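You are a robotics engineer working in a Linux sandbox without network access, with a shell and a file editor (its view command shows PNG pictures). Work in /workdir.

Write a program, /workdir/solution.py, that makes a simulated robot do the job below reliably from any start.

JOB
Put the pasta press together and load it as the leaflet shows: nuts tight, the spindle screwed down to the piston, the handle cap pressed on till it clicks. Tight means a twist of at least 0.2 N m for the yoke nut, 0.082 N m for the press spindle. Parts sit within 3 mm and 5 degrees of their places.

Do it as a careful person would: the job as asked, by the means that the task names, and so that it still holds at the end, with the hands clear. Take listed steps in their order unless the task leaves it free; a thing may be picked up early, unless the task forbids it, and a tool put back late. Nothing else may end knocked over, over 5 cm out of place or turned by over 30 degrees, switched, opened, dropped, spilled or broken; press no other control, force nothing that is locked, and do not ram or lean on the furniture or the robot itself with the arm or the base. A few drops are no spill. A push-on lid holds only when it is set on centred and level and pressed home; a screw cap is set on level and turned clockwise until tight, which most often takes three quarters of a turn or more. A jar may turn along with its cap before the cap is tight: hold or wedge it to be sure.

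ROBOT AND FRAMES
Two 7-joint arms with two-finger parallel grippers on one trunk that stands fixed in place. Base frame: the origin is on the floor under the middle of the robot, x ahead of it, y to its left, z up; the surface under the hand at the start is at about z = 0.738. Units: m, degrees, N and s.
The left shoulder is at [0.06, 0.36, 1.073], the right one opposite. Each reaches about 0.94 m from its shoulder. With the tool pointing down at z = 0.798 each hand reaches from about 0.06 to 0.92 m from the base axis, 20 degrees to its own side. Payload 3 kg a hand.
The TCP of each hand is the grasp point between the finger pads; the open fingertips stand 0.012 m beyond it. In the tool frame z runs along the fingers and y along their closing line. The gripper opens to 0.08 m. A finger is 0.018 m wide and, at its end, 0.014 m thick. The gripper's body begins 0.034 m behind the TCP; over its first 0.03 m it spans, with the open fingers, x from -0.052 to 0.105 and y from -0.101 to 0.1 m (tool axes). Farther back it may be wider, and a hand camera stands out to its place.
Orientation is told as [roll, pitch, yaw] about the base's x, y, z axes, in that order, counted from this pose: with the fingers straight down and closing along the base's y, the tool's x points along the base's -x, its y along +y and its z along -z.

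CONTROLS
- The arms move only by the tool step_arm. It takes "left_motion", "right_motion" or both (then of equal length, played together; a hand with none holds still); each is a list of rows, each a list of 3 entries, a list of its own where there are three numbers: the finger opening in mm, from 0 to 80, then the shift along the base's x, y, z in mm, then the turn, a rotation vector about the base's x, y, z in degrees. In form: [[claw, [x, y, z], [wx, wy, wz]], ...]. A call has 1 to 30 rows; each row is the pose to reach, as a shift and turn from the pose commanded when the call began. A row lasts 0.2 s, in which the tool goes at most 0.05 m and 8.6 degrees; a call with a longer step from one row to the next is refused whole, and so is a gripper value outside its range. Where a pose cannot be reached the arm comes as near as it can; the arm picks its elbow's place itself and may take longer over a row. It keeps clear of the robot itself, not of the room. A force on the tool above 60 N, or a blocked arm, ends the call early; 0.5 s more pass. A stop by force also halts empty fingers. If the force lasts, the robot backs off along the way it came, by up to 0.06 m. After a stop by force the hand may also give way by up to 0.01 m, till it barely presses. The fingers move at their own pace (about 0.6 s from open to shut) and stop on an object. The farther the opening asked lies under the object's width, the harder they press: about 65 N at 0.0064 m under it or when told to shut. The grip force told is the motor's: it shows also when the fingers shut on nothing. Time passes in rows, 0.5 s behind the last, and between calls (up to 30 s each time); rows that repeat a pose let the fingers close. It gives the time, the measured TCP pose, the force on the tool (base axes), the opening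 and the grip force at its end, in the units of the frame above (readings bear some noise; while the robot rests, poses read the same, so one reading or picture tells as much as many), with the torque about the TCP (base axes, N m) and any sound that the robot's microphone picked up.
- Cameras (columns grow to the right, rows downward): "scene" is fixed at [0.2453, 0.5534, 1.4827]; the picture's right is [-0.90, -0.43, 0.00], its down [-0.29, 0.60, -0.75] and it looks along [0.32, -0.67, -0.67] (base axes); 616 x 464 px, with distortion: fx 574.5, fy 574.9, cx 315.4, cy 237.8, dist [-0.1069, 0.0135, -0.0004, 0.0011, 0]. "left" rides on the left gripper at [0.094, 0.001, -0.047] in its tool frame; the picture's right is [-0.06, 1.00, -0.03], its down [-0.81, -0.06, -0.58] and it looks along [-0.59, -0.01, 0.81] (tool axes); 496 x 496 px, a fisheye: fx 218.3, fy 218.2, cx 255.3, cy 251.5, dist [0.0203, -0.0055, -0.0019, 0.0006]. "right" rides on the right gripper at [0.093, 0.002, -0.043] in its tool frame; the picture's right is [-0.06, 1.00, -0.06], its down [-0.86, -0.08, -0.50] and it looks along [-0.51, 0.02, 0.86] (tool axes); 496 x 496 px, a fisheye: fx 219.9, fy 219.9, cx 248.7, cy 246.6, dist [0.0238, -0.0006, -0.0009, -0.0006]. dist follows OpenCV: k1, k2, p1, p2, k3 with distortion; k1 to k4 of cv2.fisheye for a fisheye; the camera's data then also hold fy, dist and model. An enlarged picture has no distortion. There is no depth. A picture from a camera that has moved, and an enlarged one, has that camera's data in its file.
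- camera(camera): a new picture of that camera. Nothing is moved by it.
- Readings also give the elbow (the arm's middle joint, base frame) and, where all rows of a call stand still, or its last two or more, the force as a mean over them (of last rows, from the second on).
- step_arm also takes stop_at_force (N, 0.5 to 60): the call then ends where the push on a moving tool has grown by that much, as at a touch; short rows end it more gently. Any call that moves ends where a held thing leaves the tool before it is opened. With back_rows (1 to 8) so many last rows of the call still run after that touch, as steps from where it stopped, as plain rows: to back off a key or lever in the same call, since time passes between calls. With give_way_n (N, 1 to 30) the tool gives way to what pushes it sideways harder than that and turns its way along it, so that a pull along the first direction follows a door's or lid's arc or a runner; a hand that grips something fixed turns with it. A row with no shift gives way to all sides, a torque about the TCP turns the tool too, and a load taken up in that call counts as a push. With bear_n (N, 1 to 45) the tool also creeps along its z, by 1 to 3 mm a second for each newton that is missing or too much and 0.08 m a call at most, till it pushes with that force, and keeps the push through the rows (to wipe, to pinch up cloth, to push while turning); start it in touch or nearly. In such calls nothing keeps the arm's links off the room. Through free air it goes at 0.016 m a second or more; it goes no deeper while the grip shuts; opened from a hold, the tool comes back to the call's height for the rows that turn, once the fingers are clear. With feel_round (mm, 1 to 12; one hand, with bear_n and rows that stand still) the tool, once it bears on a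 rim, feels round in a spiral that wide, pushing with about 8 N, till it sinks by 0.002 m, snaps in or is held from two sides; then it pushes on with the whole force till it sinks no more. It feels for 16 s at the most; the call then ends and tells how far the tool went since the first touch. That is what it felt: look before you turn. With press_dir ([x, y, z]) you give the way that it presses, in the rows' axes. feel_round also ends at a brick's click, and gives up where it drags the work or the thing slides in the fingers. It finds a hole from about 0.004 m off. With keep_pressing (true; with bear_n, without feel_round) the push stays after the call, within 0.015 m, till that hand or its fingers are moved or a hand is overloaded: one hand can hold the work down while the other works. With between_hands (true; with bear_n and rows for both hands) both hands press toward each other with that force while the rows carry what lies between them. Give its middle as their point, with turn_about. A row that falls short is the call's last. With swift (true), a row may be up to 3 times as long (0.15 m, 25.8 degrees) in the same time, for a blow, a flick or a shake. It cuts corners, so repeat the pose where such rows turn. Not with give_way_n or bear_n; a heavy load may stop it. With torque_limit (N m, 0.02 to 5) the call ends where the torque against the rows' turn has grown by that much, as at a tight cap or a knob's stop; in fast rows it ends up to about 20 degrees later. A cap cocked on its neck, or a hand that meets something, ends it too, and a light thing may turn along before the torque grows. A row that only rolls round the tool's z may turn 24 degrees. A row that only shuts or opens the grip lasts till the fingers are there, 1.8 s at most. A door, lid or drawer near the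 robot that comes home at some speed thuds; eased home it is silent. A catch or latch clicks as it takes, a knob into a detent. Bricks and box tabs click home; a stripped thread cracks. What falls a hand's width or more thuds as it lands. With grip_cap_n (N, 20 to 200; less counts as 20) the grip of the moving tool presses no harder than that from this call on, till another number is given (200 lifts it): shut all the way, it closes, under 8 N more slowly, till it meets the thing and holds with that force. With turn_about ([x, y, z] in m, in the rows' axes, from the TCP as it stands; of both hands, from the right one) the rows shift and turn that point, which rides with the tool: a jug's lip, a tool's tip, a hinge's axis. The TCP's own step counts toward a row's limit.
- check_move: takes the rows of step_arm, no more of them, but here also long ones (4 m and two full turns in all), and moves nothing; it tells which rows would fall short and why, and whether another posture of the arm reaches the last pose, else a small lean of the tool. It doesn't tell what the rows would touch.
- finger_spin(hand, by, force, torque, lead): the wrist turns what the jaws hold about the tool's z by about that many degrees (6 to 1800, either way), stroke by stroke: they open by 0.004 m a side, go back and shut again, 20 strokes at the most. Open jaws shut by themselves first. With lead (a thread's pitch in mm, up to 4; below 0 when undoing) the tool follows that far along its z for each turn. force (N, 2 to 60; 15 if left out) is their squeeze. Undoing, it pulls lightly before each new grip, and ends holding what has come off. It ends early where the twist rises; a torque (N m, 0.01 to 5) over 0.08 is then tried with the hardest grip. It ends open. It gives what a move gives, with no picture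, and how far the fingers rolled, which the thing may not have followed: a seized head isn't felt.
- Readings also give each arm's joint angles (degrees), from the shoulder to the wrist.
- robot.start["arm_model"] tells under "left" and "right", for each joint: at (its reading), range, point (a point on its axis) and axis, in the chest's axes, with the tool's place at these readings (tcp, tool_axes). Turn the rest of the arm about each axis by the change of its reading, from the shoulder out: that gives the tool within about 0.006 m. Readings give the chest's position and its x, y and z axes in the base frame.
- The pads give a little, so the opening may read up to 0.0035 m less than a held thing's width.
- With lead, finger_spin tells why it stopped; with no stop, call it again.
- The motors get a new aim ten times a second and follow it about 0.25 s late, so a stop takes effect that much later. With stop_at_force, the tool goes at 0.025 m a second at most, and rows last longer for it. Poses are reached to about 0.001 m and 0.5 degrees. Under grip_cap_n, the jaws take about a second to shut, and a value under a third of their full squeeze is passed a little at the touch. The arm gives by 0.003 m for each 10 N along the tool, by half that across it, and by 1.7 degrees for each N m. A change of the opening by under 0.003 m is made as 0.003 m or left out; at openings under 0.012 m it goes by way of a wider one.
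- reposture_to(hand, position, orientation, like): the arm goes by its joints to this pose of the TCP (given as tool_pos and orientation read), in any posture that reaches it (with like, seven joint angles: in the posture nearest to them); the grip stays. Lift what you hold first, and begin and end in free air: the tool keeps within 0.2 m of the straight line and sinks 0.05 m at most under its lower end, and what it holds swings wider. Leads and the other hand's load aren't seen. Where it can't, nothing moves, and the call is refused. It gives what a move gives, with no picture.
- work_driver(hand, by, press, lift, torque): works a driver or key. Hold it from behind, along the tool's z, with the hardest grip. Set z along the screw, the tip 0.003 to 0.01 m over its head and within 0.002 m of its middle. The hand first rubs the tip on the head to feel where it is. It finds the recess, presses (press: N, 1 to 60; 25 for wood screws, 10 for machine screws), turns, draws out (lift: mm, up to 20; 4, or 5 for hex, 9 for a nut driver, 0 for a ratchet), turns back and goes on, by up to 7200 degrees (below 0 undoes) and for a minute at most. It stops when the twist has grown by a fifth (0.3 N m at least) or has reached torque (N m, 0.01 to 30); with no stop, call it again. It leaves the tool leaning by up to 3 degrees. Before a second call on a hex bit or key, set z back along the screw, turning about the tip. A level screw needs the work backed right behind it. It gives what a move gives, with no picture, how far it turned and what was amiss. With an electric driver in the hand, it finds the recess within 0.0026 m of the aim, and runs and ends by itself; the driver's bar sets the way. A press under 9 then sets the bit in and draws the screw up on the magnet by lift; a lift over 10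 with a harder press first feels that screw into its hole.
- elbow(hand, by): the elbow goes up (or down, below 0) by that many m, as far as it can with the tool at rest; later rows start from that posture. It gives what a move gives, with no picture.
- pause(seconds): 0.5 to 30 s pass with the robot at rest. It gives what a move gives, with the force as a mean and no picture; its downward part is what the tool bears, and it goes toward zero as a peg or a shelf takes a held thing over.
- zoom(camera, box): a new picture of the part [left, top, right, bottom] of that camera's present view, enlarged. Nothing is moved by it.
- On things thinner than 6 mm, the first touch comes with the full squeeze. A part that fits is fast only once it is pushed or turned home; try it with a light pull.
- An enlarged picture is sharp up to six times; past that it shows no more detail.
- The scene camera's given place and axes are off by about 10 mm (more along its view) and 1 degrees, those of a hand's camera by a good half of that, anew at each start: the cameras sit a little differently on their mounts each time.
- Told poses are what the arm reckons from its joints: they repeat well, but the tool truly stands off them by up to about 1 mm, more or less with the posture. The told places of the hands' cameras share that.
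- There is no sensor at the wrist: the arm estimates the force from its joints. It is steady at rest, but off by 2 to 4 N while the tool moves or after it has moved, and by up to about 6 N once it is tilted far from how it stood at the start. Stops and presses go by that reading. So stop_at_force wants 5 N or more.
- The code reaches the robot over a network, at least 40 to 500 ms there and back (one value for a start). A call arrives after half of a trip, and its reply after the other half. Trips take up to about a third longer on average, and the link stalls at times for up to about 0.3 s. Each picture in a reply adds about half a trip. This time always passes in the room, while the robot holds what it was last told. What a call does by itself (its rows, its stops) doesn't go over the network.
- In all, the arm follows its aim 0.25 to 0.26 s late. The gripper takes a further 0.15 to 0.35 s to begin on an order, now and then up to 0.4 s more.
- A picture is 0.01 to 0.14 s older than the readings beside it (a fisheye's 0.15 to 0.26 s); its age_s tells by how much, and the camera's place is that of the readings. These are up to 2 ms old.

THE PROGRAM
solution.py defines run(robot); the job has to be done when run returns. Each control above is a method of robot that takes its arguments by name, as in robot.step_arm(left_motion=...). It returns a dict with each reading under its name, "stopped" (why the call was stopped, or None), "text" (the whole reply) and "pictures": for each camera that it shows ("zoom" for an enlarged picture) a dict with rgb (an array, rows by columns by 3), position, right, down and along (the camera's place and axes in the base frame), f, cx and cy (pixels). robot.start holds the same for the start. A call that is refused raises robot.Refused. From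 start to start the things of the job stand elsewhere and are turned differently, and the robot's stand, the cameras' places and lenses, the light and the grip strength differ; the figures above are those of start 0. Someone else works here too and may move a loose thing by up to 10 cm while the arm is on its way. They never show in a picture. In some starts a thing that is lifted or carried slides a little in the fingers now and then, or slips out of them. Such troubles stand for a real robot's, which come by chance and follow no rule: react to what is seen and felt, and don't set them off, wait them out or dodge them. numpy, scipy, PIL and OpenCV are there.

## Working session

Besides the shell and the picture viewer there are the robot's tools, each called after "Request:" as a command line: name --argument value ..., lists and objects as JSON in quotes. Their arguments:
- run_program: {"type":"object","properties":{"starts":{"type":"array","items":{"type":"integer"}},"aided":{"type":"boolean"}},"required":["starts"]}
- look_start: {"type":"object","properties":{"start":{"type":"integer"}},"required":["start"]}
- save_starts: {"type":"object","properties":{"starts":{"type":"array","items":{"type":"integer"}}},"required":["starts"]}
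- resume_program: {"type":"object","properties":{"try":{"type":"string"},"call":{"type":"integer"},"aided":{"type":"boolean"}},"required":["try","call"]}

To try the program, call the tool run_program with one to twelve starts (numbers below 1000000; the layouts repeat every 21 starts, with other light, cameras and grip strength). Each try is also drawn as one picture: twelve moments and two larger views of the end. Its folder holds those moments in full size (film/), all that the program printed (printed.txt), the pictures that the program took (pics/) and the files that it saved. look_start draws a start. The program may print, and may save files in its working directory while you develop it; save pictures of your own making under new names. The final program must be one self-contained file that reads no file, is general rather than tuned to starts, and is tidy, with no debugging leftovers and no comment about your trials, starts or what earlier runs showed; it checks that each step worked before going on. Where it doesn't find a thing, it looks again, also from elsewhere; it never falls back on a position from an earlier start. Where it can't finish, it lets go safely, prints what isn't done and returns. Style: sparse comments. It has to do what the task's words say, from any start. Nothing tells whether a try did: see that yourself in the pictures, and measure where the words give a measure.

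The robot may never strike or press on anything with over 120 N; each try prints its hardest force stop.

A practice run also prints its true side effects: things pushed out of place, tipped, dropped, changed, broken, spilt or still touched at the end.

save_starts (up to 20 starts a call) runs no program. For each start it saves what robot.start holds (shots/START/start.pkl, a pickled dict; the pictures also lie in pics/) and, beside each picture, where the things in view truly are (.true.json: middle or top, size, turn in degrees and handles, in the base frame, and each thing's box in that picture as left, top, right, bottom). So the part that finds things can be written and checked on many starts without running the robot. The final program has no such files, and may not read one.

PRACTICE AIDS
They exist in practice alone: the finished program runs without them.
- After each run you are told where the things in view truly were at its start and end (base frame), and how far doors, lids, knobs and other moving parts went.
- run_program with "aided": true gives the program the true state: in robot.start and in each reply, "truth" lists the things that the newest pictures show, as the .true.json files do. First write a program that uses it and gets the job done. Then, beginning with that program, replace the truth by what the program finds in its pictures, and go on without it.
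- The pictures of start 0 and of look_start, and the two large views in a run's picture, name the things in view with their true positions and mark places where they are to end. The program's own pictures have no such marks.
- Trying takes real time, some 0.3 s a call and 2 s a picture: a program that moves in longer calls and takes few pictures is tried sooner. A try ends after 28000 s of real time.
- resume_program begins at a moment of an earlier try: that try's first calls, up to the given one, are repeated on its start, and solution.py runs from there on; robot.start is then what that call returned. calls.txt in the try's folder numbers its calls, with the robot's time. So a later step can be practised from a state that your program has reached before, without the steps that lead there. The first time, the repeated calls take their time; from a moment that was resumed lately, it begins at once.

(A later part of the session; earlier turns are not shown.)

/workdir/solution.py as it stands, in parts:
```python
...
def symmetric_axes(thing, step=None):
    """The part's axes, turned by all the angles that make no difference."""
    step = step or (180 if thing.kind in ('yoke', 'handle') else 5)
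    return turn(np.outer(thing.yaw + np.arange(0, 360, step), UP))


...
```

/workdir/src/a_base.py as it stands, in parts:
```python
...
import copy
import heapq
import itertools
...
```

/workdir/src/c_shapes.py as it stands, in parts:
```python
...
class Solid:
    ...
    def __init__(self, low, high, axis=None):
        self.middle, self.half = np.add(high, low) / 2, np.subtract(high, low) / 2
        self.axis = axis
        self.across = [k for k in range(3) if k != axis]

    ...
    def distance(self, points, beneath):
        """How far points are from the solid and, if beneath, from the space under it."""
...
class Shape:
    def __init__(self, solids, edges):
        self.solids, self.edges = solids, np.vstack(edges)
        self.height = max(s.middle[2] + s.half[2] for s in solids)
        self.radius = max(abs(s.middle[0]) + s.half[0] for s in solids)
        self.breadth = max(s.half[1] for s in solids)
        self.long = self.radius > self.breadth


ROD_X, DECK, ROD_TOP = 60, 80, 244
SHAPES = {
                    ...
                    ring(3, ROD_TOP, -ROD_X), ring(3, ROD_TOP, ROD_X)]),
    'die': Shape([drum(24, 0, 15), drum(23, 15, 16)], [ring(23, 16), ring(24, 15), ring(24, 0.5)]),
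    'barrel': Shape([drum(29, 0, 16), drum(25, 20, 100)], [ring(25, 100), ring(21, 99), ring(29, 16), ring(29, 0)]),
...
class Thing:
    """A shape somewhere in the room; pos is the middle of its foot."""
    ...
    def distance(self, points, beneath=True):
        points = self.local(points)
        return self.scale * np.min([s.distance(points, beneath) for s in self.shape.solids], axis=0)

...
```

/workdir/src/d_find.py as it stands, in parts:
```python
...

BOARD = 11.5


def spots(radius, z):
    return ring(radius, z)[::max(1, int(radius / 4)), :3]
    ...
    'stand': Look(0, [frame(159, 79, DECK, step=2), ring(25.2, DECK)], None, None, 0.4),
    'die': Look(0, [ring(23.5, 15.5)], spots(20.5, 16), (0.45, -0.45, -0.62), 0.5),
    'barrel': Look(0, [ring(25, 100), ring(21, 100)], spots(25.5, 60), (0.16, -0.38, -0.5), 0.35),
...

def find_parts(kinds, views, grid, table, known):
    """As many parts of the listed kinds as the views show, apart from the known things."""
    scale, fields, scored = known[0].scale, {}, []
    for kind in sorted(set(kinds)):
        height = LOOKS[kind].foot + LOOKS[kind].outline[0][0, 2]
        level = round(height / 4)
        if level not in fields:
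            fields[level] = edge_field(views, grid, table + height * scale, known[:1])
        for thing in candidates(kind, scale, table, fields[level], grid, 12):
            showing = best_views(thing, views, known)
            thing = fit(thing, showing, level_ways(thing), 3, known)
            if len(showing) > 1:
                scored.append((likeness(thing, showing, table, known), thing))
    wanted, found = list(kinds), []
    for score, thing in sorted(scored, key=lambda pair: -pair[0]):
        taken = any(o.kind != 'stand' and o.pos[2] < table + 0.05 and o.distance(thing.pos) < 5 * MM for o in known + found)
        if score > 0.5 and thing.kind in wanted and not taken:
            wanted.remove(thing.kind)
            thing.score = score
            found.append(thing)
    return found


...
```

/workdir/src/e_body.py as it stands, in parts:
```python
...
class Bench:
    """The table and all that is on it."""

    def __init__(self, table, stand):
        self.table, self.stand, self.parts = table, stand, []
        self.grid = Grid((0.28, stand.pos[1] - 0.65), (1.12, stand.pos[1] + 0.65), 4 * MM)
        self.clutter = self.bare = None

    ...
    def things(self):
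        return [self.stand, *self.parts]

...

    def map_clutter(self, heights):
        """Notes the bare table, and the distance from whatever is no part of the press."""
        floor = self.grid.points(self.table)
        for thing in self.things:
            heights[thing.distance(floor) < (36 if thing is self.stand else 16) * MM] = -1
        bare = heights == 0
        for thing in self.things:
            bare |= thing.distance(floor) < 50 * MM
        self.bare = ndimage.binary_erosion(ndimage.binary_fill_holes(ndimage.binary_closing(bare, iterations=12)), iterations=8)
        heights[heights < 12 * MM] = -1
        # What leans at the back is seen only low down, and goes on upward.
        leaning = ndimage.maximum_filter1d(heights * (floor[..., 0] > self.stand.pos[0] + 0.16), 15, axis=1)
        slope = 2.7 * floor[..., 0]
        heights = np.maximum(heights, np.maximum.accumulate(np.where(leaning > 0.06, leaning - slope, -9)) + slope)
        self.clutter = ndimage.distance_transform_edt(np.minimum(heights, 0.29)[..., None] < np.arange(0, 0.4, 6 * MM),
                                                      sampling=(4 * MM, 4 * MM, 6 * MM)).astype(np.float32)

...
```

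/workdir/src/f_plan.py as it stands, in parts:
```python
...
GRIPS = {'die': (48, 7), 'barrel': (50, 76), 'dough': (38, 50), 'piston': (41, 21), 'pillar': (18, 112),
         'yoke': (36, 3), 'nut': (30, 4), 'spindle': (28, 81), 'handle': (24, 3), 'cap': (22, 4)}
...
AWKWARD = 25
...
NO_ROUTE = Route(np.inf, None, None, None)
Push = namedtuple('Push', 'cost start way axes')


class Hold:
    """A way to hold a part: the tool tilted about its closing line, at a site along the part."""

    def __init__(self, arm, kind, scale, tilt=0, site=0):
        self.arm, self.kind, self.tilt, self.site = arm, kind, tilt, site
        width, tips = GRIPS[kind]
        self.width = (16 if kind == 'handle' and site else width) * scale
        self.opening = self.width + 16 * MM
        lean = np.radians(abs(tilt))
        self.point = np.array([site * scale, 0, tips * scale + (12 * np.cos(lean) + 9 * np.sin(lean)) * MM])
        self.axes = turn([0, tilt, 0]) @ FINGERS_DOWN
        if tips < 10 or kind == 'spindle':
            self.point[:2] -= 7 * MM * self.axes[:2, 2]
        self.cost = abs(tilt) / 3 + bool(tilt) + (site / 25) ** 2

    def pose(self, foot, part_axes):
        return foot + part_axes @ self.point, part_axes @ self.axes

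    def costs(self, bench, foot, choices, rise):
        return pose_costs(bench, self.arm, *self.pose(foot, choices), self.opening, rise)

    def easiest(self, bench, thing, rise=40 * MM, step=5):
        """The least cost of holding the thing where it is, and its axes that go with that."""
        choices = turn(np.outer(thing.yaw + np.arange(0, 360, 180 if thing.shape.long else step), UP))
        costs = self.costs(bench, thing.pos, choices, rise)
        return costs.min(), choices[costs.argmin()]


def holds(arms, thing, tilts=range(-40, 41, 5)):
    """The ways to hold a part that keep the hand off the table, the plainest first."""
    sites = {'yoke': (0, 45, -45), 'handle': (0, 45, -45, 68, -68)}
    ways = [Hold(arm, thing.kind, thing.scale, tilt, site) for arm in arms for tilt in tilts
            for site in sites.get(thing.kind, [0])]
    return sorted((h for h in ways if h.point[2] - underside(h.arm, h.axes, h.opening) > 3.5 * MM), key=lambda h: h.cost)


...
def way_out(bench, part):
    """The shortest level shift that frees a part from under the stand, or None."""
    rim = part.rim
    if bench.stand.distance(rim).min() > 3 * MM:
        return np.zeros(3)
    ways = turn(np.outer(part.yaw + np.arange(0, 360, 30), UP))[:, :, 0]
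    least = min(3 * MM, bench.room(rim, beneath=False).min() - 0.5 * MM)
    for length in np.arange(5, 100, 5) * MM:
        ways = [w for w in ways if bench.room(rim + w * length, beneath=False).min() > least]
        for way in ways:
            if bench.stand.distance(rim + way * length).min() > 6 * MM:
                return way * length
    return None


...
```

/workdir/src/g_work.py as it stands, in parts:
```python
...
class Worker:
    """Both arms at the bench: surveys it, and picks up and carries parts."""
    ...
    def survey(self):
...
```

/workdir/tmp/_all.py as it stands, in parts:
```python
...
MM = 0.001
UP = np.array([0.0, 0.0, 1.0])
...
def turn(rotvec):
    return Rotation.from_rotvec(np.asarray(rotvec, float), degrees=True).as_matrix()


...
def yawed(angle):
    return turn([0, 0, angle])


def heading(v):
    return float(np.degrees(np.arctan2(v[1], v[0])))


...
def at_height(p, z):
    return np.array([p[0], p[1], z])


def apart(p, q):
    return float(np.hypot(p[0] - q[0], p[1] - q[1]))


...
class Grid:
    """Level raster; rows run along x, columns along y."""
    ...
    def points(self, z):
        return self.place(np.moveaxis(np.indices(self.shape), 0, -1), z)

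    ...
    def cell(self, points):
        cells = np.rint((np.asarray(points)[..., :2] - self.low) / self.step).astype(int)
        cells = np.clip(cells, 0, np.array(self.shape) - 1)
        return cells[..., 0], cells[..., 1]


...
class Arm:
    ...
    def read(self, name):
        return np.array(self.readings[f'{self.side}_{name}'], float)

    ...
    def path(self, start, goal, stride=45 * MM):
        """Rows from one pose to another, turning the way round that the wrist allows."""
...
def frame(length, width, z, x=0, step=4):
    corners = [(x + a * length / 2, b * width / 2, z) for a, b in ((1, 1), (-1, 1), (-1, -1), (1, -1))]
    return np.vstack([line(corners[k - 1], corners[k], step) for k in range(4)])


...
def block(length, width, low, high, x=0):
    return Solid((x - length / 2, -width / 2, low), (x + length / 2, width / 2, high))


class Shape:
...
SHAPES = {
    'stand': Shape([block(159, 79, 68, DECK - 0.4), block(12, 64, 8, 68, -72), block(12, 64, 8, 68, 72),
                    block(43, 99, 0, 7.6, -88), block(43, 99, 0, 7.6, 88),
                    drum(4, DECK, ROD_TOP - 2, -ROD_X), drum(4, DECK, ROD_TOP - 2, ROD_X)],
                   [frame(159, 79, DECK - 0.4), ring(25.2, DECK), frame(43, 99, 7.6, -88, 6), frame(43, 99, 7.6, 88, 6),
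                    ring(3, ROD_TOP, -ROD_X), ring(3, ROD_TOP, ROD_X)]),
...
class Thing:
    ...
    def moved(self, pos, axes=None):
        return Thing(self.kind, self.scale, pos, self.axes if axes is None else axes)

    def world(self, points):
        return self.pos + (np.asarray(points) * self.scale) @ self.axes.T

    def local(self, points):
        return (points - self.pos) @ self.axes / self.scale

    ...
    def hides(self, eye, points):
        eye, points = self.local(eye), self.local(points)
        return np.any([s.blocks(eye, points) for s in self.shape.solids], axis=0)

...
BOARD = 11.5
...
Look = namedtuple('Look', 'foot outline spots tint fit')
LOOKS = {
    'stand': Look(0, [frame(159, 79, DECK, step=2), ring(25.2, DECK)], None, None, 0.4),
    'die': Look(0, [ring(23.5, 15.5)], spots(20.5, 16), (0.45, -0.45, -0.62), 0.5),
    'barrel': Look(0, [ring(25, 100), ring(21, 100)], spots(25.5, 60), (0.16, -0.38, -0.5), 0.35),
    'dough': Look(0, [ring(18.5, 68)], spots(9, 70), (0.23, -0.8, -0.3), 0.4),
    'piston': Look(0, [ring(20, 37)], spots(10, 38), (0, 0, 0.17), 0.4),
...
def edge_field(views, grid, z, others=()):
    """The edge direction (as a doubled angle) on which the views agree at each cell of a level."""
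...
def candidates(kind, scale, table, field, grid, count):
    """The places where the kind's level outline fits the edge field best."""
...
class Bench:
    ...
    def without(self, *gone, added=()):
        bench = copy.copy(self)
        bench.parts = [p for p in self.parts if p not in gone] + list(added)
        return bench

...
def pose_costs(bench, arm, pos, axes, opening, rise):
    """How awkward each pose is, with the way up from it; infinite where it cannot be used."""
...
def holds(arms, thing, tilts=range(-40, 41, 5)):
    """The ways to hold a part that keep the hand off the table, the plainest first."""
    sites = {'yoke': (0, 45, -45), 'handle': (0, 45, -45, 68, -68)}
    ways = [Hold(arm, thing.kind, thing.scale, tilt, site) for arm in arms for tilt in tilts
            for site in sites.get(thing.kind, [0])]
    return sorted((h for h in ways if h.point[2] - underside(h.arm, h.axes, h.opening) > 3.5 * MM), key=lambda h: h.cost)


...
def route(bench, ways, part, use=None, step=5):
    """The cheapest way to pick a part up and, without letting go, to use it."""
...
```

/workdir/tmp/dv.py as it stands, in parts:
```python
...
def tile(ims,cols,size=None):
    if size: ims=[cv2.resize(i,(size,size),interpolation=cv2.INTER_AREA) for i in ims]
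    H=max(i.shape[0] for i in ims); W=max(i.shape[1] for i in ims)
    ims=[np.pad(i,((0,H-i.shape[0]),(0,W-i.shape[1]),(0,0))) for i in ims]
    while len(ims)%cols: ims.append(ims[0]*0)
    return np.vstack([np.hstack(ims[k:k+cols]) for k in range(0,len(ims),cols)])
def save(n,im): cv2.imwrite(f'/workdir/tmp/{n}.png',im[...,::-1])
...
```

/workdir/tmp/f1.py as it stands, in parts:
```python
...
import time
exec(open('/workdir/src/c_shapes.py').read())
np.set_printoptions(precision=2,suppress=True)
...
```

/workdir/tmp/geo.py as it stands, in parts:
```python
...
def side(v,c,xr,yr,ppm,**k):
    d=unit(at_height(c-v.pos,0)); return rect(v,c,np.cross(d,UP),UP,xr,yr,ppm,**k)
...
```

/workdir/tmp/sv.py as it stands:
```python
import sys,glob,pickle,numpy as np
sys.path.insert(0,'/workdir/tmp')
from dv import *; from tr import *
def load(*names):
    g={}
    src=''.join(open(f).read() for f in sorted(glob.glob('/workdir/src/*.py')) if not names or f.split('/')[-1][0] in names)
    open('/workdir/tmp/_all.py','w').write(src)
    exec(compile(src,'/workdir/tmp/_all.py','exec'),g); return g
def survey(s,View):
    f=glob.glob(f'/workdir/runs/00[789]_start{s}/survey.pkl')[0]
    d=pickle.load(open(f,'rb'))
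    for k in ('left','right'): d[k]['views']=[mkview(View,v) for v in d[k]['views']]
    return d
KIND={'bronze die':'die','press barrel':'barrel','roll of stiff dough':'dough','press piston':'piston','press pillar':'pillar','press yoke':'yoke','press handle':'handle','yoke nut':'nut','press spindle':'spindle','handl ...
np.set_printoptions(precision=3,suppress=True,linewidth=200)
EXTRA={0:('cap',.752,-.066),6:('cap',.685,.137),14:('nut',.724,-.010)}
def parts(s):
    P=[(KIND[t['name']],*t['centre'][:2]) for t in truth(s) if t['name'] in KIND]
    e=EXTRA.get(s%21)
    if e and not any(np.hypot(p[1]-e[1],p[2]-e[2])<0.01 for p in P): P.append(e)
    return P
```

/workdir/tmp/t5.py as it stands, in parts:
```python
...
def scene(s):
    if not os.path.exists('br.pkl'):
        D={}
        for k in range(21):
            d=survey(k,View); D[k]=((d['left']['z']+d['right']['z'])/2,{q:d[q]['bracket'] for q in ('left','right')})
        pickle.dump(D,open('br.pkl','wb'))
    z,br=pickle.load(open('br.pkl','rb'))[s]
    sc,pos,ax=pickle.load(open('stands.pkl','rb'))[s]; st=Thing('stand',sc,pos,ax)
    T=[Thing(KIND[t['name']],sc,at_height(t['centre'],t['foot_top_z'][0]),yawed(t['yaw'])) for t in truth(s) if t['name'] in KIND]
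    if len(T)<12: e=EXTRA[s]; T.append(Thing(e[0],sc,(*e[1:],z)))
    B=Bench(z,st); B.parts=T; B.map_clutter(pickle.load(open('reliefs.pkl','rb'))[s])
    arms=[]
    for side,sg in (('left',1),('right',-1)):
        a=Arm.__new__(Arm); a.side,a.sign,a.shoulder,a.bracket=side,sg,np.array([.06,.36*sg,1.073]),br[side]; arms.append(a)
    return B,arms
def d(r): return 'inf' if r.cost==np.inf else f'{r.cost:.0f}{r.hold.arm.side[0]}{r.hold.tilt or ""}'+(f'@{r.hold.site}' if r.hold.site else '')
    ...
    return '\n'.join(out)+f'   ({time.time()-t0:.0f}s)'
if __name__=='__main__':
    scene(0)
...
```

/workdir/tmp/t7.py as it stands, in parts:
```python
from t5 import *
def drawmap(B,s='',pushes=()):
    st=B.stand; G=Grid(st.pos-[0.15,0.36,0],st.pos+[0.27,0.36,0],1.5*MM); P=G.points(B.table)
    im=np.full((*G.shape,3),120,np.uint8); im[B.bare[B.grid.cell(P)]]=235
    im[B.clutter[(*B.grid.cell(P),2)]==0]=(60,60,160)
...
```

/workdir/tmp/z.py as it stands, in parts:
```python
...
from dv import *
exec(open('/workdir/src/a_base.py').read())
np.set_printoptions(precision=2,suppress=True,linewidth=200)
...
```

View /workdir/tmp/a.png

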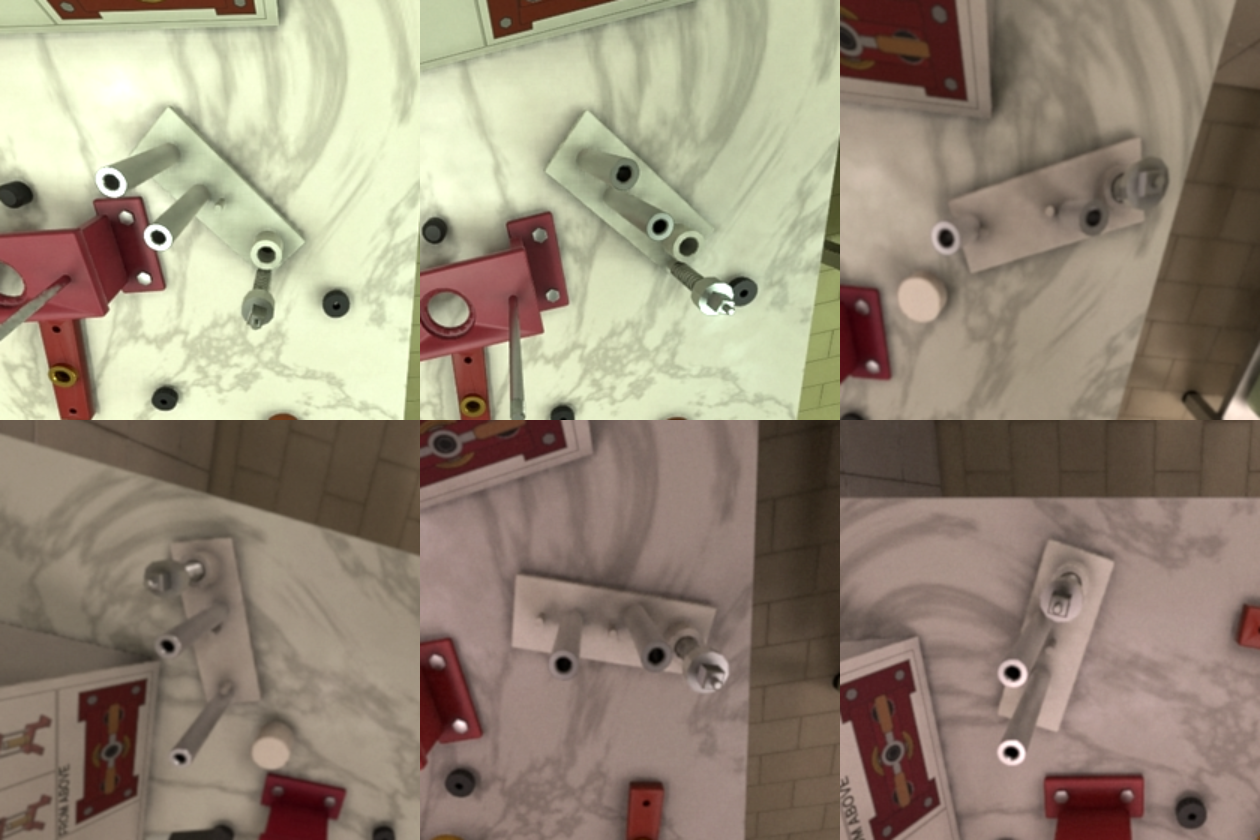

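```bash
cd /workdir/tmp && cat > t8.py <<'EOF'
from t5 import *
def one(s):
    cv2.setNumThreads(1)
    B,arms=scene(s); st=B.stand
    d=survey(s,View); V=d['right']['views']+d['left']['views']; T=[t for t in B.parts if t.kind in('pillar','spindle')]; c=np.mean([t.pos for t in T],axis=0)
    g=Grid(c-0.15,c+0.15,1.5*MM); f=edge_field(V,g,B.table+BOARD*st.scale,[st]+T); R=[]
    for L in range(168,196,4):
        for W in range(56,76,3):
            SHAPES['board']=Shape([block(L,W,0,BOARD)],[frame(L,W,BOARD)]); LOOKS['board']=Look(0,[frame(L,W,BOARD,step=2)],None,None,0.3)
            t=candidates('board',st.scale,B.table,f,g,1)[0]; R.append((round(t.score,2),L,W,t))
    b=max(R,key=first); return s,b[:3],[b[3].local(t.pos)[:2].round().tolist() for t in T],st.local(b[3].pos)[:2].round()
if __name__=='__main__':
    for r in Pool(2).imap(one,range(21)): print(*r)
EOF
OMP_NUM_THREADS=1 python t8.py | sed 's/np.float64//'
```

```text
0 ((0.47), 168, 59) [[61.0, -0.0], [21.0, 7.0], [-75.0, 17.0]] [-189.  -41.]
1 ((0.56), 168, 59) [[50.0, 9.0], [15.0, -12.0], [-40.0, 18.0]] [-175.  -86.]
2 ((0.49), 168, 59) [[49.0, -4.0], [-13.0, 22.0], [-60.0, -2.0]] [-251.   15.]
3 ((0.63), 168, 59) [[34.0, 4.0], [-17.0, 12.0], [-61.0, -2.0]] [-275.  -90.]
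4 ((0.6), 168, 59) [[73.0, 11.0], [-14.0, -12.0], [-51.0, 21.0]] [-147. -114.]
5 ((0.47), 168, 59) [[55.0, 15.0], [20.0, 2.0], [-33.0, -3.0]] [-217.  -45.]
6 ((0.56), 168, 59) [[49.0, 5.0], [9.0, 17.0], [-59.0, 1.0]] [-250.  -52.]
7 ((0.53), 168, 59) [[41.0, -6.0], [3.0, 17.0], [-60.0, -0.0]] [-235.  -79.]
8 ((0.44), 168, 59) [[77.0, 5.0], [6.0, 22.0], [-61.0, 0.0]] [-215.  -37.]
9 ((0.55), 168, 59) [[46.0, 9.0], [-23.0, 12.0], [-59.0, -0.0]] [-221. -114.]
10 ((0.55), 172, 59) [[68.0, 21.0], [-13.0, -5.0], [-66.0, 25.0]] [-246.  -95.]
11 ((0.57), 172, 59) [[45.0, -8.0], [-17.0, 8.0], [-71.0, 19.0]] [-232.  -87.]
12 ((0.5), 172, 59) [[46.0, -9.0], [-14.0, 19.0], [-71.0, 20.0]] [-218. -118.]
13 ((0.47), 168, 59) [[72.0, -8.0], [-18.0, 7.0], [-59.0, 1.0]] [-277. -131.]
14 ((0.42), 172, 59) [[74.0, 7.0], [-10.0, 21.0], [-59.0, -0.0]] [-258.  -75.]
15 ((0.58), 172, 59) [[78.0, 5.0], [-18.0, 11.0], [-59.0, -2.0]] [-226.    7.]
16 ((0.57), 172, 59) [[68.0, 9.0], [24.0, 11.0], [-60.0, 0.0]] [-235. -138.]
17 ((0.57), 168, 59) [[39.0, -6.0], [-0.0, 18.0], [-69.0, 22.0]] [-207.  -19.]
18 ((0.51), 168, 59) [[70.0, -14.0], [13.0, 13.0], [-40.0, 13.0]] [-245.  -26.]
19 ((0.6), 168, 59) [[34.0, 1.0], [-17.0, -13.0], [-61.0, 0.0]] [-255.  -34.]
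20 ((0.43), 168, 59) [[70.0, 17.0], [27.0, 9.0], [-60.0, -1.0]] [-151.  -78.]
```

```bash
cd /workdir
python - <<'EOF'
s=open('src/c_shapes.py').read()
s=s.replace("""    'die': Shape(""","""    'board': Shape([block(170, 60, 0, BOARD), block(146, 24, BOARD, 41)], [frame(170, 60, BOARD)]),
    'die': Shape(""")
s=s.replace("ROD_X, DECK, ROD_TOP = 60, 80, 244","ROD_X, DECK, ROD_TOP, BOARD = 60, 80, 244, 11.5")
open('src/c_shapes.py','w').write(s)
s=open('src/d_find.py').read()
s=s.replace("BOARD = 11.5\n\n\n","")
s=s.replace("""    'die': Look(""","""    'board': Look(0, [frame(170, 60, BOARD, step=2)], None, None, 0.4),
    'die': Look(""")
s=s.replace('''def find_parts(''','''def find_board(views, near, table, known):
    grid, scale = Grid(near - 0.15, near + 0.15, 1.5 * MM), known[0].scale
    boards = candidates('board', scale, table, edge_field(views, grid, table + BOARD * scale, known), grid, 8)
    return max(boards, key=lambda board: board.score - 3 * apart(board.pos, near))


def find_parts(''')
open('src/d_find.py','w').write(s)
s=open('src/e_body.py').read()
s=s.replace('''    def __init__(self, table, stand):
        self.table, self.stand, self.parts = table, stand, []''','''    def __init__(self, table, stand, board, parts):
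        self.table, self.stand, self.board, self.parts = table, stand, board, parts''')
s=s.replace("return [self.stand, *self.parts]","return [self.stand, self.board, *self.parts]")
a=s.index("        floor = self.grid.points(self.table)"); b=s.index("        self.clutter = ndimage")
s=s[:a]+'''        floor = self.grid.points(self.table)
        gap = np.min([thing.distance(floor) for thing in self.things], axis=0)
        shaded = (gap < 40 * MM) | (np.linalg.norm(floor - self.stand.pos, axis=-1) < 0.27)
        heights[(shaded & (heights < 45 * MM)) | (gap < 16 * MM) | (self.stand.distance(floor) < 40 * MM)] = 0
        bare = ndimage.binary_fill_holes(ndimage.binary_closing(heights == 0, iterations=12))
        self.bare = ndimage.binary_erosion(bare, iterations=8)
        heights[heights < 12 * MM] = -1
        # Of what leans at the back only a band is seen; it goes on above and below.
        leaning = ndimage.binary_opening((heights > 55 * MM) & (floor[..., 0] > self.stand.pos[0] + 0.14))
        foot = ndimage.minimum_filter1d(np.where(leaning, floor[..., 0] - heights / 2.7, 9).min(axis=0), 17)
        heights = np.maximum(heights, 2.7 * (floor[..., 0] - foot))
'''+s[b:]
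open('src/e_body.py','w').write(s)
s=open('tmp/t5.py').read()
s=s.replace("B=Bench(z,st); B.parts=T;","B=Bench(z,st,Thing('board',sc,*pickle.load(open('boards.pkl','rb'))[s]) if os.path.exists('boards.pkl') else st,T);")
open('tmp/t5.py','w').write(s)
EOF
cd tmp && cat > t8.py <<'EOF'
from t5 import *
def one(s):
    cv2.setNumThreads(1)
    B,arms=scene(s); st=B.stand
    d=survey(s,View); V=d['right']['views']+d['left']['views']; T=[t for t in B.parts if t.kind in('pillar','spindle')]; c=np.mean([t.pos for t in T],axis=0)
    b=find_board(V,c,B.table,[st]+T); return b.pos,b.axes,st.local(b.pos)[:2].round().tolist()
if __name__=='__main__':
    R=Pool(2).map(one,range(21)); print([r[2] for r in R]); pickle.dump([r[:2] for r in R],open('boards.pkl','wb'))
EOF
export OMP_NUM_THREADS=1 OPENBLAS_NUM_THREADS=1; python t8.py; timeout 500 python t5.py | grep '|'; python t7.py 0 2 3 7 8 10 16 18 20
```

```text
[[-189.0, -41.0], [-175.0, -86.0], [-251.0, 15.0], [-275.0, -90.0], [-147.0, -114.0], [-217.0, -45.0], [-250.0, -52.0], [-235.0, -79.0], [-215.0, -37.0], [-221.0, -114.0], [-246.0, -95.0], [-231.0, -89.0], [-218.0, -118.0], [-277.0, -131.0], [-256.0, -74.0], [-225.0, 7.0], [-235.0, -138.0], [-207.0, -19.0], [-245.0, -26.0], [-255.0, -34.0], [-151.0, -78.0]]
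0 cap[  3 -60] both inf pick inf now inf | l inf  10s | r inf  6s   (18s)
2 die[-240  -93] both inf pick inf now inf | l inf  1s | r 40 114/16 134/16 3s
2 yoke[ 111 -104] both 41l35@-45 pick 32l35@-45 now 32l35@-45 | l inf  0s | r inf  0s
2 handle[-45 -94] both inf pick inf now inf | l inf  0s | r inf  0s   (6s)
3 dough[  19 -122] both inf pick inf now inf | l 36 -104/8 -124/16 2s | r 47 -84/8 -84/8 136/8 4s
3 handle[-16  -5] both inf pick inf now inf | l inf  1s | r inf  1s   (9s)
5 yoke[ 74 -90] both inf pick 27l35 now inf | l inf  1s | r inf  0s
5 nut[ -72 -138] both inf pick inf now inf | l inf  5s | r inf  7s
6 nut[ -51 -100] both inf pick inf now inf | l 23 -99/0 -99/0 1s | r 32 -99/8 -59/0 3s
6 cap[ -9 -50] both inf pick inf now 33l35 | l 25 60/16 1s | r inf  0s   (8s)
7 die[-260 -164] both inf pick inf now inf | l inf  0s | r 12 -91/0 0s
7 handle[ 42 -70] both inf pick inf now inf | l inf  0s | r inf  1s   (4s)
8 handle[-60 -95] both inf pick inf now inf | l inf  0s | r inf  1s   (3s)
10 nut[-42  59] both inf pick inf now inf | l 26 -159/25 1s | r 25 -159/25 1s
10 handle[ -9 -68] both inf pick inf now inf | l inf  0s | r inf  2s   (7s)
11 die[-66 -82] both inf pick inf now inf | l inf  4s | r inf  0s
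12 cap[19 64] both 31l-25 pick 28l-25 now inf | l 28 113/8 133/8 2s | r 31 113/8 133/8 2s   (7s)
13 nut[ -7 -87] both inf pick inf now inf | l inf  6s | r inf  1s
14 nut[-27 -56] both inf pick inf now inf | l inf  1s | r inf  6s   (9s)
15 nut[-135 -151] both inf pick 21r35 now inf | l inf  0s | r 49 -122/25 -122/16 2s
15 nut[ -72 -124] both inf pick inf now inf | l 39 -87/16 -147/16 3s | r inf  7s
15 cap[ 94 -97] both 30l40 pick 27l40 now 27l40 | l 11 81/0 0s | r inf  1s   (16s)
16 nut[ -54 -141] both inf pick inf now inf | l inf  0s | r 42 -128/8 -108/0 -168/0 2s   (4s)
17 barrel[ -39 -126] both 44r-40 pick 27r-40 now 27r-40 | l inf  0s | r 20 -91/16 0s
18 dough[  7 -61] both inf pick inf now inf | l inf  0s | r inf  0s
19 nut[-19 -92] both inf pick inf now inf | l inf  5s | r inf  6s   (13s)
20 dough[104 -78] both inf pick inf now inf | l inf  1s | r 17 96/8 0s
20 handle[258 -96] both inf pick inf now inf | l inf  2s | r inf  1s   (8s)
```

View /workdir/tmp/a.png

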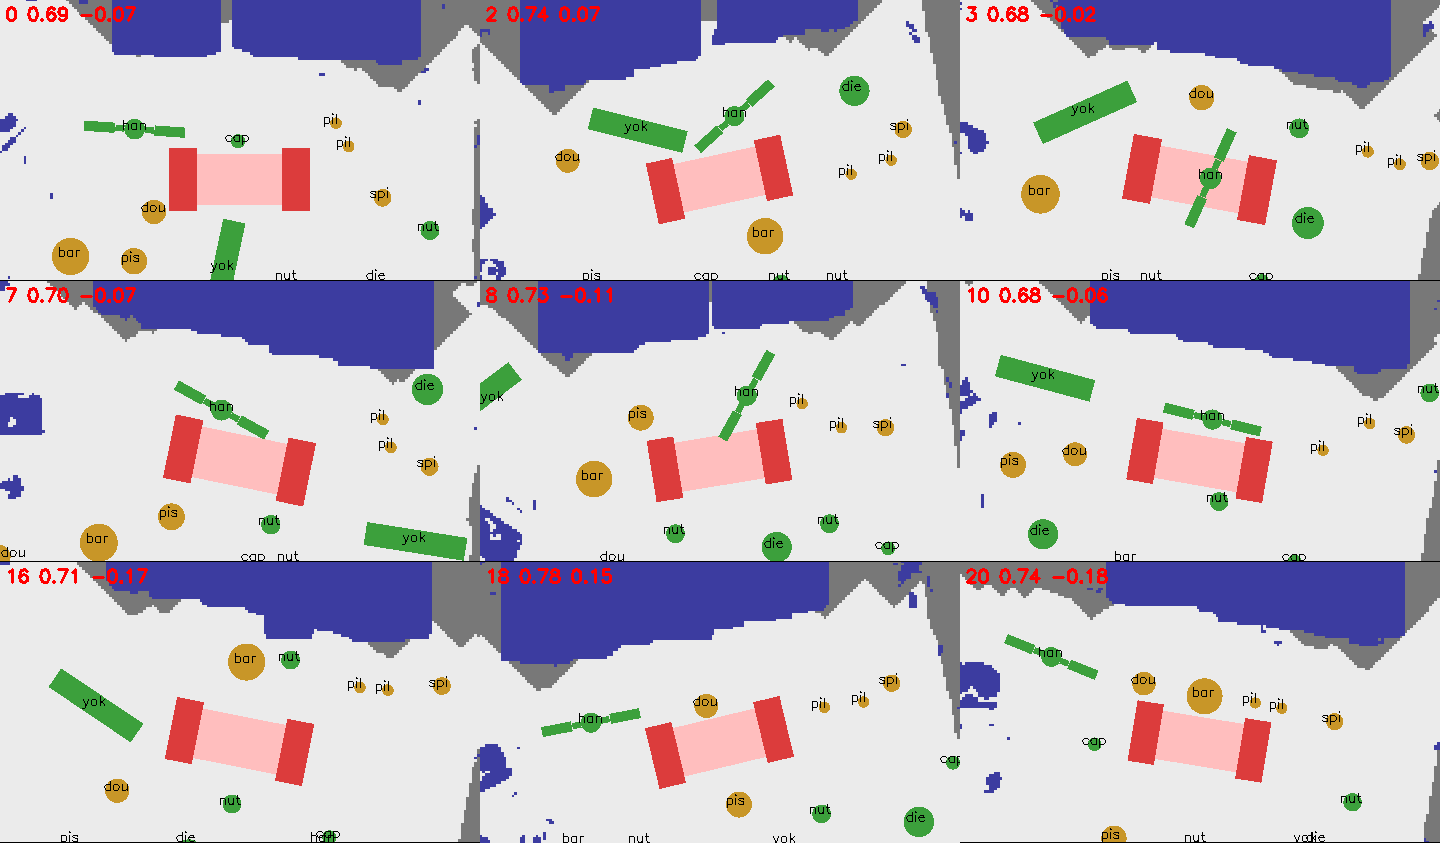

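```bash
cd /workdir/tmp && cat > t8.py <<'EOF'
from t7 import *
def one(s):
    cv2.setNumThreads(1)
    B,arms=scene(s); st=B.stand; im=drawmap(B,s); G=Grid(st.pos-[0.15,0.36,0],st.pos+[0.27,0.36,0],1.5*MM)
    h=pickle.load(open('reliefs.pkl','rb'))[s]; F=B.grid.points(B.table+h); L=st.local(F[(h>0.045)&(F[...,0]>st.pos[0]+0.14)]); L=L[(np.abs(L[:,0]+40)<150)&(np.abs(L[:,1])>175)]
    print(s,'leaflet',np.polyfit(L[:,2],np.abs(L[:,1]),1))
    px=lambda p:np.array((int(G.shape[1]-1-G.cell(p)[1]),int(G.shape[0]-1-G.cell(p)[0])))
    E=B.without(*B.parts)
    for p in Grid(st.pos+[-0.13,-0.3,0],st.pos+[0.2,0.3,0],0.024).points(B.table).reshape(-1,3):
        t=Thing('nut',st.scale,p)
        for k,a in enumerate(arms):
            c=route(E,holds([a],t,(0,15,-15,30,-30)),t,step=15).cost if st.distance(p)>0 else np.inf
            if c<np.inf: cv2.circle(im,tuple(map(int,px(p)+(6*k-3,0))),3,(0,150,0) if c<21 else (255,140,0),-1)
    return im
if __name__=='__main__':
    save('a',tile(Pool(2).map(one,[0,19,13,5,18,11]),3))
EOF
export OMP_NUM_THREADS=1 OPENBLAS_NUM_THREADS=1; python t8.py
```

```text
0 leaflet [  0.641 172.945]
13 leaflet [  0.568 185.396]
18 leaflet [  0.618 163.924]
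19 leaflet [  0.207 200.344]
5 leaflet [  0.648 182.531]
11 leaflet [  0.503 191.521]
```

View /workdir/tmp/a.png

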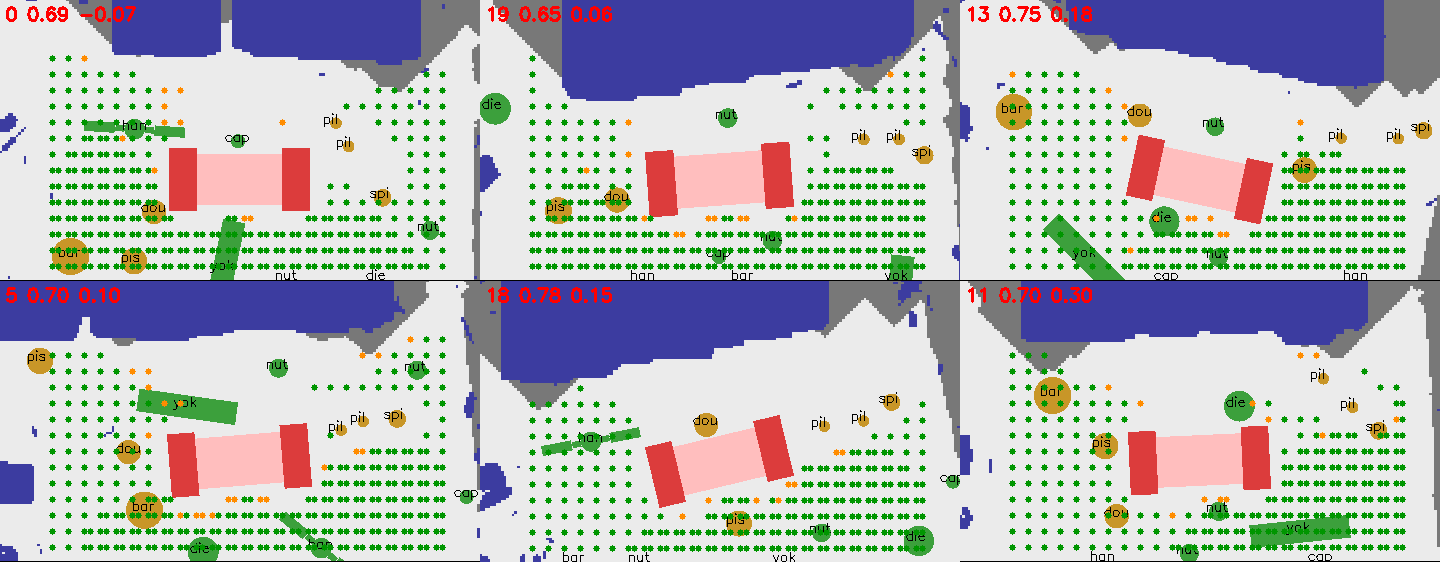

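```bash
cd /workdir && python - <<'EOF'
s=open('src/e_body.py').read()
a=s.index("        # Of what leans at the back"); b=s.index("        self.clutter = ndimage")
s=s[:a]+s[b:]
s=s.replace('''        gap = np.min([thing.distance(floor)''','''        leaflet = self.leaflet(floor, heights)
        gap = np.min([thing.distance(floor)''')
s=s.replace('''        heights[heights < 12 * MM] = -1
''','''        heights = np.where(leaflet > -0.12, leaflet, heights)
        heights[heights < 12 * MM] = -1
''')
s=s.replace('''    def map_clutter(''','''    def leaflet(self, floor, heights):
        """Heights of the plane that leans behind the stand, of which the pictures show only a band."""
        x, y = np.moveaxis(floor[..., :2] - self.stand.pos[:2], -1, 0)
        band = (heights > 20 * MM) & (x > 0.12) & (np.abs(y) < 0.4)
        if band.sum() < 50:
            return np.full(heights.shape, -1.0)
        terms = np.column_stack([np.ones(band.sum()), y[band], heights[band]])
        plane = np.array([np.median(x[band] - 0.5 * heights[band]), -np.tan(np.radians(self.stand.yaw - 90)), 0.5])
        for soft in (10 * MM, 3 * MM):
            plane = least_squares(lambda p: terms @ p - x[band], plane, loss='cauchy', f_scale=soft).x
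        left, right = np.percentile(y[band][np.abs(terms @ plane - x[band]) < 5 * MM], (99.5, 0.5))
        return np.where((y < left + 0.02) & (y > right - 0.02), (x - plane[0] - plane[1] * y) / max(plane[2], 0.1), -1)

    def map_clutter(''')
open('src/e_body.py','w').write(s)

s=open('src/f_plan.py').read()
s=s.replace("np.arange(5, 100, 5)","np.arange(5, 160, 5)")
s=s.replace("Push = namedtuple('Push', 'cost start way axes')\n","")
s=s[:s.index("LEANS = ")]+'''# A push on a part: at which site along it, in which direction against its axis, and how far.
Push = namedtuple('Push', 'site angle length')
Stroke = namedtuple('Stroke', 'cost start way axes')
LEANS = [np.zeros(3)] + [yawed(k) @ (angle, 0, 0) for angle in (8, 16, 25) for k in range(0, 360, 45)]


def pushes_on(part):
    if not part.shape.long:
        return [Push(0, angle, length * MM) for length in (34, 14) for angle in range(0, 360, 20)]
    return ([Push(0, angle, length * MM) for length in (34, 14) for angle in range(0, 360, 90)]
            + [Push(site, angle, 22 * MM) for site in (62, -62) for angle in (90, 270)])


def pushed(part, push, share=1.0):
    """Where a push leaves the part; pushed off its middle, it swings about its other end."""
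    way = yawed(part.yaw + push.angle) @ (push.length * share, 0, 0)
    if not push.site:
        return part.moved(part.pos + way)
    pivot = part.world([-push.site, 0, 0])
    spin = yawed(heading(part.pos + way / 2 - pivot) - heading(part.pos - pivot))
    return part.moved(pivot + spin @ (part.pos - pivot), spin @ part.axes)


def first_touch(part, push, shaft, table):
    """Where the foot of a pillar with this axis is when it meets the part."""
    ahead, radius = yawed(part.yaw + push.angle)[:, 0], 9 * part.scale
    across = part.shape.long and push.angle % 180
    extent = (8 if part.kind == 'handle' and push.site else GRIPS[part.kind][0] / 2) if across else part.shape.radius
    extent += max(0.0, shaft @ ahead / shaft[2]) * part.shape.solids[0].half[2] * 2
    foot = part.world([push.site, 0, 0]) - ahead * (extent * part.scale + radius)
    return at_height(foot, table + 3.5 * MM + radius * np.hypot(*shaft[:2]))


def plan_stroke(bench, hold, part, push):
    """How a held pillar can make a push."""
    ahead = yawed(part.yaw + push.angle)[:, 0]
    way = ahead * push.length
    best = Stroke(30, None, way, None)
    room = bench.room(np.array([pushed(part, push, share).rim for share in (0, 0.3, 0.6, 0.9, 1.1)]), beneath=False).min(axis=1)
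    clear = room[1:].min() >= min(5 * MM, room[0] - 0.2 * MM) and bench.bare[bench.grid.cell(part.pos + way)]
    for lean in LEANS if clear else ():
        lean = yawed(heading(ahead)) @ lean
        shaft = turn(lean) @ UP
        overhang = max(0.0, shaft @ ahead) * part.shape.height / part.shape.radius
        cost = np.linalg.norm(lean) / 3 + 20 * overhang + 0.02 / max(room[-1], 5 * MM)
        if cost + 3 >= best.cost or (overhang > 0.1 and part.shape.height > 30):
            continue
        start = first_touch(part, push, shaft, bench.table)
        feet = np.array([start - 5 * MM * ahead, start + way, start + way / 2])
        tight = bench.room(feet[:, None] + np.arange(0, 0.2, 0.008)[:, None] * shaft, 9 * part.scale, beneath=False).min() / MM
        choices = turn(lean) @ turn(np.outer(np.arange(0, 360, 15), UP))
        costs = np.full(len(choices), cost + 10 / tight if tight > 2 else np.inf)
        for foot in (feet[0], feet[1], feet[0] + 0.09 * shaft):
            left = costs < best.cost
            if left.any():
                costs[left] += hold.costs(bench, foot, choices[left], 0) / 3
        for k in np.flatnonzero(costs < best.cost):
            pos, axes = hold.pose(start, choices[k])
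            costs[k] += 6 * bench.stand.hides(pos + axes @ hold.arm.bracket[0], part.rim).mean()
        best = min(best, Stroke(costs.min(), start, way, choices[costs.argmin()]), key=first)
    return best if best.start is not None else best._replace(cost=np.inf)


def can_grip(bench, arms, part):
    return route(bench, holds(arms, part, (0, 10, -10, 20, -20, 32, -32)), part, step=15).cost < AWKWARD - 3


def plan_raking(bench, hold, arms, part, budget=1500):
    """The cost of pushes that bring a part to where it can be gripped, and these pushes."""
    order = itertools.count()
    queue, reached = [], set()

    def note(cost, here, pushes, push=None):
        there = pushed(here, push) if push else here
        sideways = abs(bench.stand.local(there.pos)[0])
        heapq.heappush(queue, (cost + 0.45 * max(0, 130 - sideways), next(order), cost, here, there, pushes, push))

    note(0, part, [])
    while queue and budget:
        cost, here, there, pushes, push = heapq.heappop(queue)[2:]
        cell = (*np.rint((there.pos - part.pos)[:2] / (13 * MM)), round(there.yaw / 9))
        if push is None:
            if pushes and can_grip(bench, arms, here):
                return cost, pushes
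            for push in pushes_on(here):
                note(cost + 14, here, pushes, push)
        elif cell not in reached:
            budget -= 1
            stroke = plan_stroke(bench, hold, here, push)
            if stroke.cost < np.inf:
                reached.add(cell)
                note(cost - 6 + stroke.cost, there, pushes + [push])
    return np.inf, []


def raking_works(bench, hold, arms, part, pushes):
    for push in pushes:
        if plan_stroke(bench, hold, part, push).cost == np.inf:
            return False
        part = pushed(part, push)
    return can_grip(bench, arms, part)
'''
open('src/f_plan.py','w').write(s)
EOF
cd tmp; cat > t9.py <<'EOF'
from t7 import *
def job(s):
    cv2.setNumThreads(1)
    B,arms=scene(s); st=B.stand; out=[]; L=B; S=[]
    while True:
        free=[t for t in L.parts if route(L.without(t),holds(arms,t),t).cost<AWKWARD]
        if free: L=L.without(*free); continue
        if not L.parts: break
        R=[]
        for t in L.parts:
            txt=f'{s} {t.kind}{st.local(t.pos)[:2].round().astype(int)} {d(route(L.without(t),holds(arms,t),t))}'
            for a in arms:
                t1=time.time(); h=Hold(a,'pillar',st.scale); c,P=plan_raking(L.without(t),h,arms,t); K=[]; u=t
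                for p in P: K.append(plan_stroke(L.without(t),h,u,p)); u=pushed(u,p)
                txt+=f' | {a.side[0]} {c:.0f} n{len(P)} '+','.join(f'{np.degrees(np.arccos(min(1,p.axes[2,2]))):.0f}' for p in K)+f' {time.time()-t1:.0f}s'; R.append((c,t,K))
            out.append(txt)
        c,t,K=min(R,key=first); S+=K
        if c==np.inf: out.append('FAIL'); break
        L=L.without(t)
    return '\n'.join(out),drawmap(B,s,S)
if __name__=='__main__':
    ims=[]
    for r,im in Pool(2).imap(job,[int(a) for a in sys.argv[1:]] or range(21)):
        if r: print(r,flush=True); ims.append(im)
    save('a',tile(ims,3))
EOF
export OMP_NUM_THREADS=1 OPENBLAS_NUM_THREADS=1; timeout 570 python t9.py
```

```text
0 cap[  3 -60] inf | l 75 n3 16,8,0 3s | r 51 n3 0,8,0 1s
2 yoke[ 111 -104] 26l-20 | l 16 n1 8 0s | r inf n0  0s
2 handle[-45 -94] inf | l inf n0  44s | r inf n0  1s
2 handle[-45 -94] inf | l inf n0  46s | r inf n0  3s
FAIL
3 dough[  19 -122] 29r-30 | l 36 n2 8,16 1s | r 30 n2 8,8 0s
3 handle[-16  -5] 27r35@68 | l 23 n1 8 2s | r 14 n1 0 1s
3 dough[  19 -122] 29r-30 | l 36 n2 8,16 1s | r 30 n2 8,8 0s
5 nut[ -72 -138] inf | l 38 n2 16,16 1s | r 54 n2 25,16 2s
6 cap[ -9 -50] 33l35 | l 50 n3 16,8,0 0s | r inf n0  4s
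7 handle[ 42 -70] inf | l inf n0  47s | r 98 n6 25,8,0,0,8,8 32s
8 handle[-60 -95] inf | l inf n0  0s | r inf n0  49s
FAIL
10 handle[ -9 -68] inf | l inf n0  0s | r 53 n3 8,8,0 0s
10 nut[-42  59] inf | l 19 n1 16 0s | r 19 n1 16 0s
10 handle[ -9 -68] inf | l inf n0  0s | r 53 n3 8,8,0 0s
11 die[-66 -82] inf | l 14 n1 0 0s | r inf n0  0s
13 nut[ -7 -87] inf | l 63 n4 0,0,8,8 2s | r inf n0  3s
14 nut[-27 -56] inf | l 95 n5 8,8,0,0,0 3s | r 60 n3 25,0,0 1s
15 nut[ -72 -124] inf | l 34 n2 8,16 1s | r 42 n2 16,16 1s
16 nut[ -54 -141] inf | l inf n0  1s | r 15 n1 8 1s
18 dough[  7 -61] inf | l inf n0  0s | r inf n0  0s
FAIL
19 nut[-19 -92] inf | l 38 n3 0,0,0 0s | r 46 n3 8,0,0 0s
20 dough[104 -78] inf | l inf n0  13s | r 18 n1 8 0s
20 handle[258 -96] inf | l 40 n2 25,16 6s | r 41 n2 16,25 4s
20 handle[258 -96] inf | l 40 n2 25,16 6s | r 41 n2 16,25 4s
```

```bash
cd /workdir && python - <<'EOF'
s=open('src/f_plan.py').read()
s=s.replace("for angle in (8, 16, 25) for k","for angle in (4, 9, 16, 25) for k")
s=s.replace('''    return route(bench, holds(arms, part, (0, 10, -10, 20, -20, 32, -32)), part, step=15).cost < AWKWARD - 3
''','''    choices = symmetric_axes(part, 15)
    for arm in arms:
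        ways = holds((arm,), part.kind, part.scale, (0, 10, -10, 20, -20, 32, -32))
        pos, axes = (np.concatenate(stack) for stack in zip(*(hold.pose(part.pos, choices) for hold in ways)))
        costs = pose_costs(bench, arm, pos, axes, ways[0].opening, 40 * MM) + np.repeat([h.cost for h in ways], len(choices))
        if costs.min() < AWKWARD - 3:
            return way_out(bench, part) is not None
    return False
''')
s=s.replace('''        choices = turn(np.outer(thing.yaw + np.arange(0, 360, 180 if thing.shape.long else step), UP))
''','''        choices = symmetric_axes(thing, step)
''')
s=s.replace('''class Hold:''','''def symmetric_axes(thing, step):
    """The thing's axes, turned by the angles that make no difference."""
    return turn(np.outer(thing.yaw + np.arange(0, 360, 180 if thing.shape.long else step), UP))


class Hold:''')
s=s.replace('''def holds(arms, thing, tilts=range(-40, 41, 5)):''','''@functools.cache
def holds(arms, kind, scale, tilts=range(-40, 41, 5)):''')
s=s.replace('''    ways = [Hold(arm, thing.kind, thing.scale, tilt, site) for arm in arms for tilt in tilts
            for site in sites.get(thing.kind, [0])]''','''    ways = [Hold(arm, kind, scale, tilt, site) for arm in arms for tilt in tilts for site in sites.get(kind, [0])]''')
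s=s.replace("0.45 * max(0, 130 - sideways)","0.6 * max(0, 150 - sideways)")
open('src/f_plan.py','w').write(s)
s=open('src/a_base.py').read()
s=s.replace("import heapq","import functools\nimport heapq")
open('src/a_base.py','w').write(s)
import re
for f in ('t5','t9'):
    s=open(f'tmp/{f}.py').read().replace("holds(arms,t)","holds(arms,t.kind,t.scale)").replace("return B,arms","return B,tuple(arms)"); open(f'tmp/{f}.py','w').write(s)
s=open('tmp/t9.py').read()
s=s.replace("for a in arms:","for a,tl in itertools.product(arms,eval(os.environ.get('TL','[0]'))):").replace("h=Hold(a,'pillar',st.scale)","h=Hold(a,'pillar',st.scale,tl)").replace("{a.side[0]} ","{a.side[0]}{tl} ")
open('tmp/t9.py','w').write(s)
EOF
cd tmp; export OMP_NUM_THREADS=1 OPENBLAS_NUM_THREADS=1; TL=[0,12,-12] timeout 570 python t9.py 2 7 8 18
```

```text
2 yoke[ 111 -104] 26l-20 | l0 15 n1 4 0s | l12 13 n1 0 0s | l-12 13 n1 0 0s | r0 inf n0  0s | r12 inf n0  0s | r-12 inf n0  0s
2 handle[-45 -94] inf | l0 inf n0  38s | l12 inf n0  39s | l-12 inf n0  45s | r0 inf n0  1s | r12 inf n0  4s | r-12 inf n0  2s
2 handle[-45 -94] inf | l0 inf n0  41s | l12 inf n0  45s | l-12 inf n0  45s | r0 inf n0  2s | r12 inf n0  29s | r-12 inf n0  5s
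FAIL
7 handle[ 42 -70] inf | l0 205 n9 9,16,25,16,16,16,16,16,9 29s | l12 104 n5 25,16,9,9,4 8s | l-12 119 n5 25,16,0,9,4 9s | r0 112 n6 9,4,4,9,16,9 11s | r12 93 n5 16,16,4,25,0 11s | r-12 110 n6 9,4,9,16,4,4 13s
8 handle[-60 -95] inf | l0 inf n0  0s | l12 inf n0  1s | l-12 inf n0  0s | r0 123 n7 4,4,0,4,16,16,16 23s | r12 inf n0  26s | r-12 inf n0  28s
18 dough[  7 -61] inf | l0 214 n9 4,9,4,25,16,16,16,16,16 18s | l12 123 n6 9,25,16,9,9,4 12s | l-12 90 n4 9,0,4,4 3s | r0 inf n0  0s | r12 inf n0  0s | r-12 inf n0  0s
```

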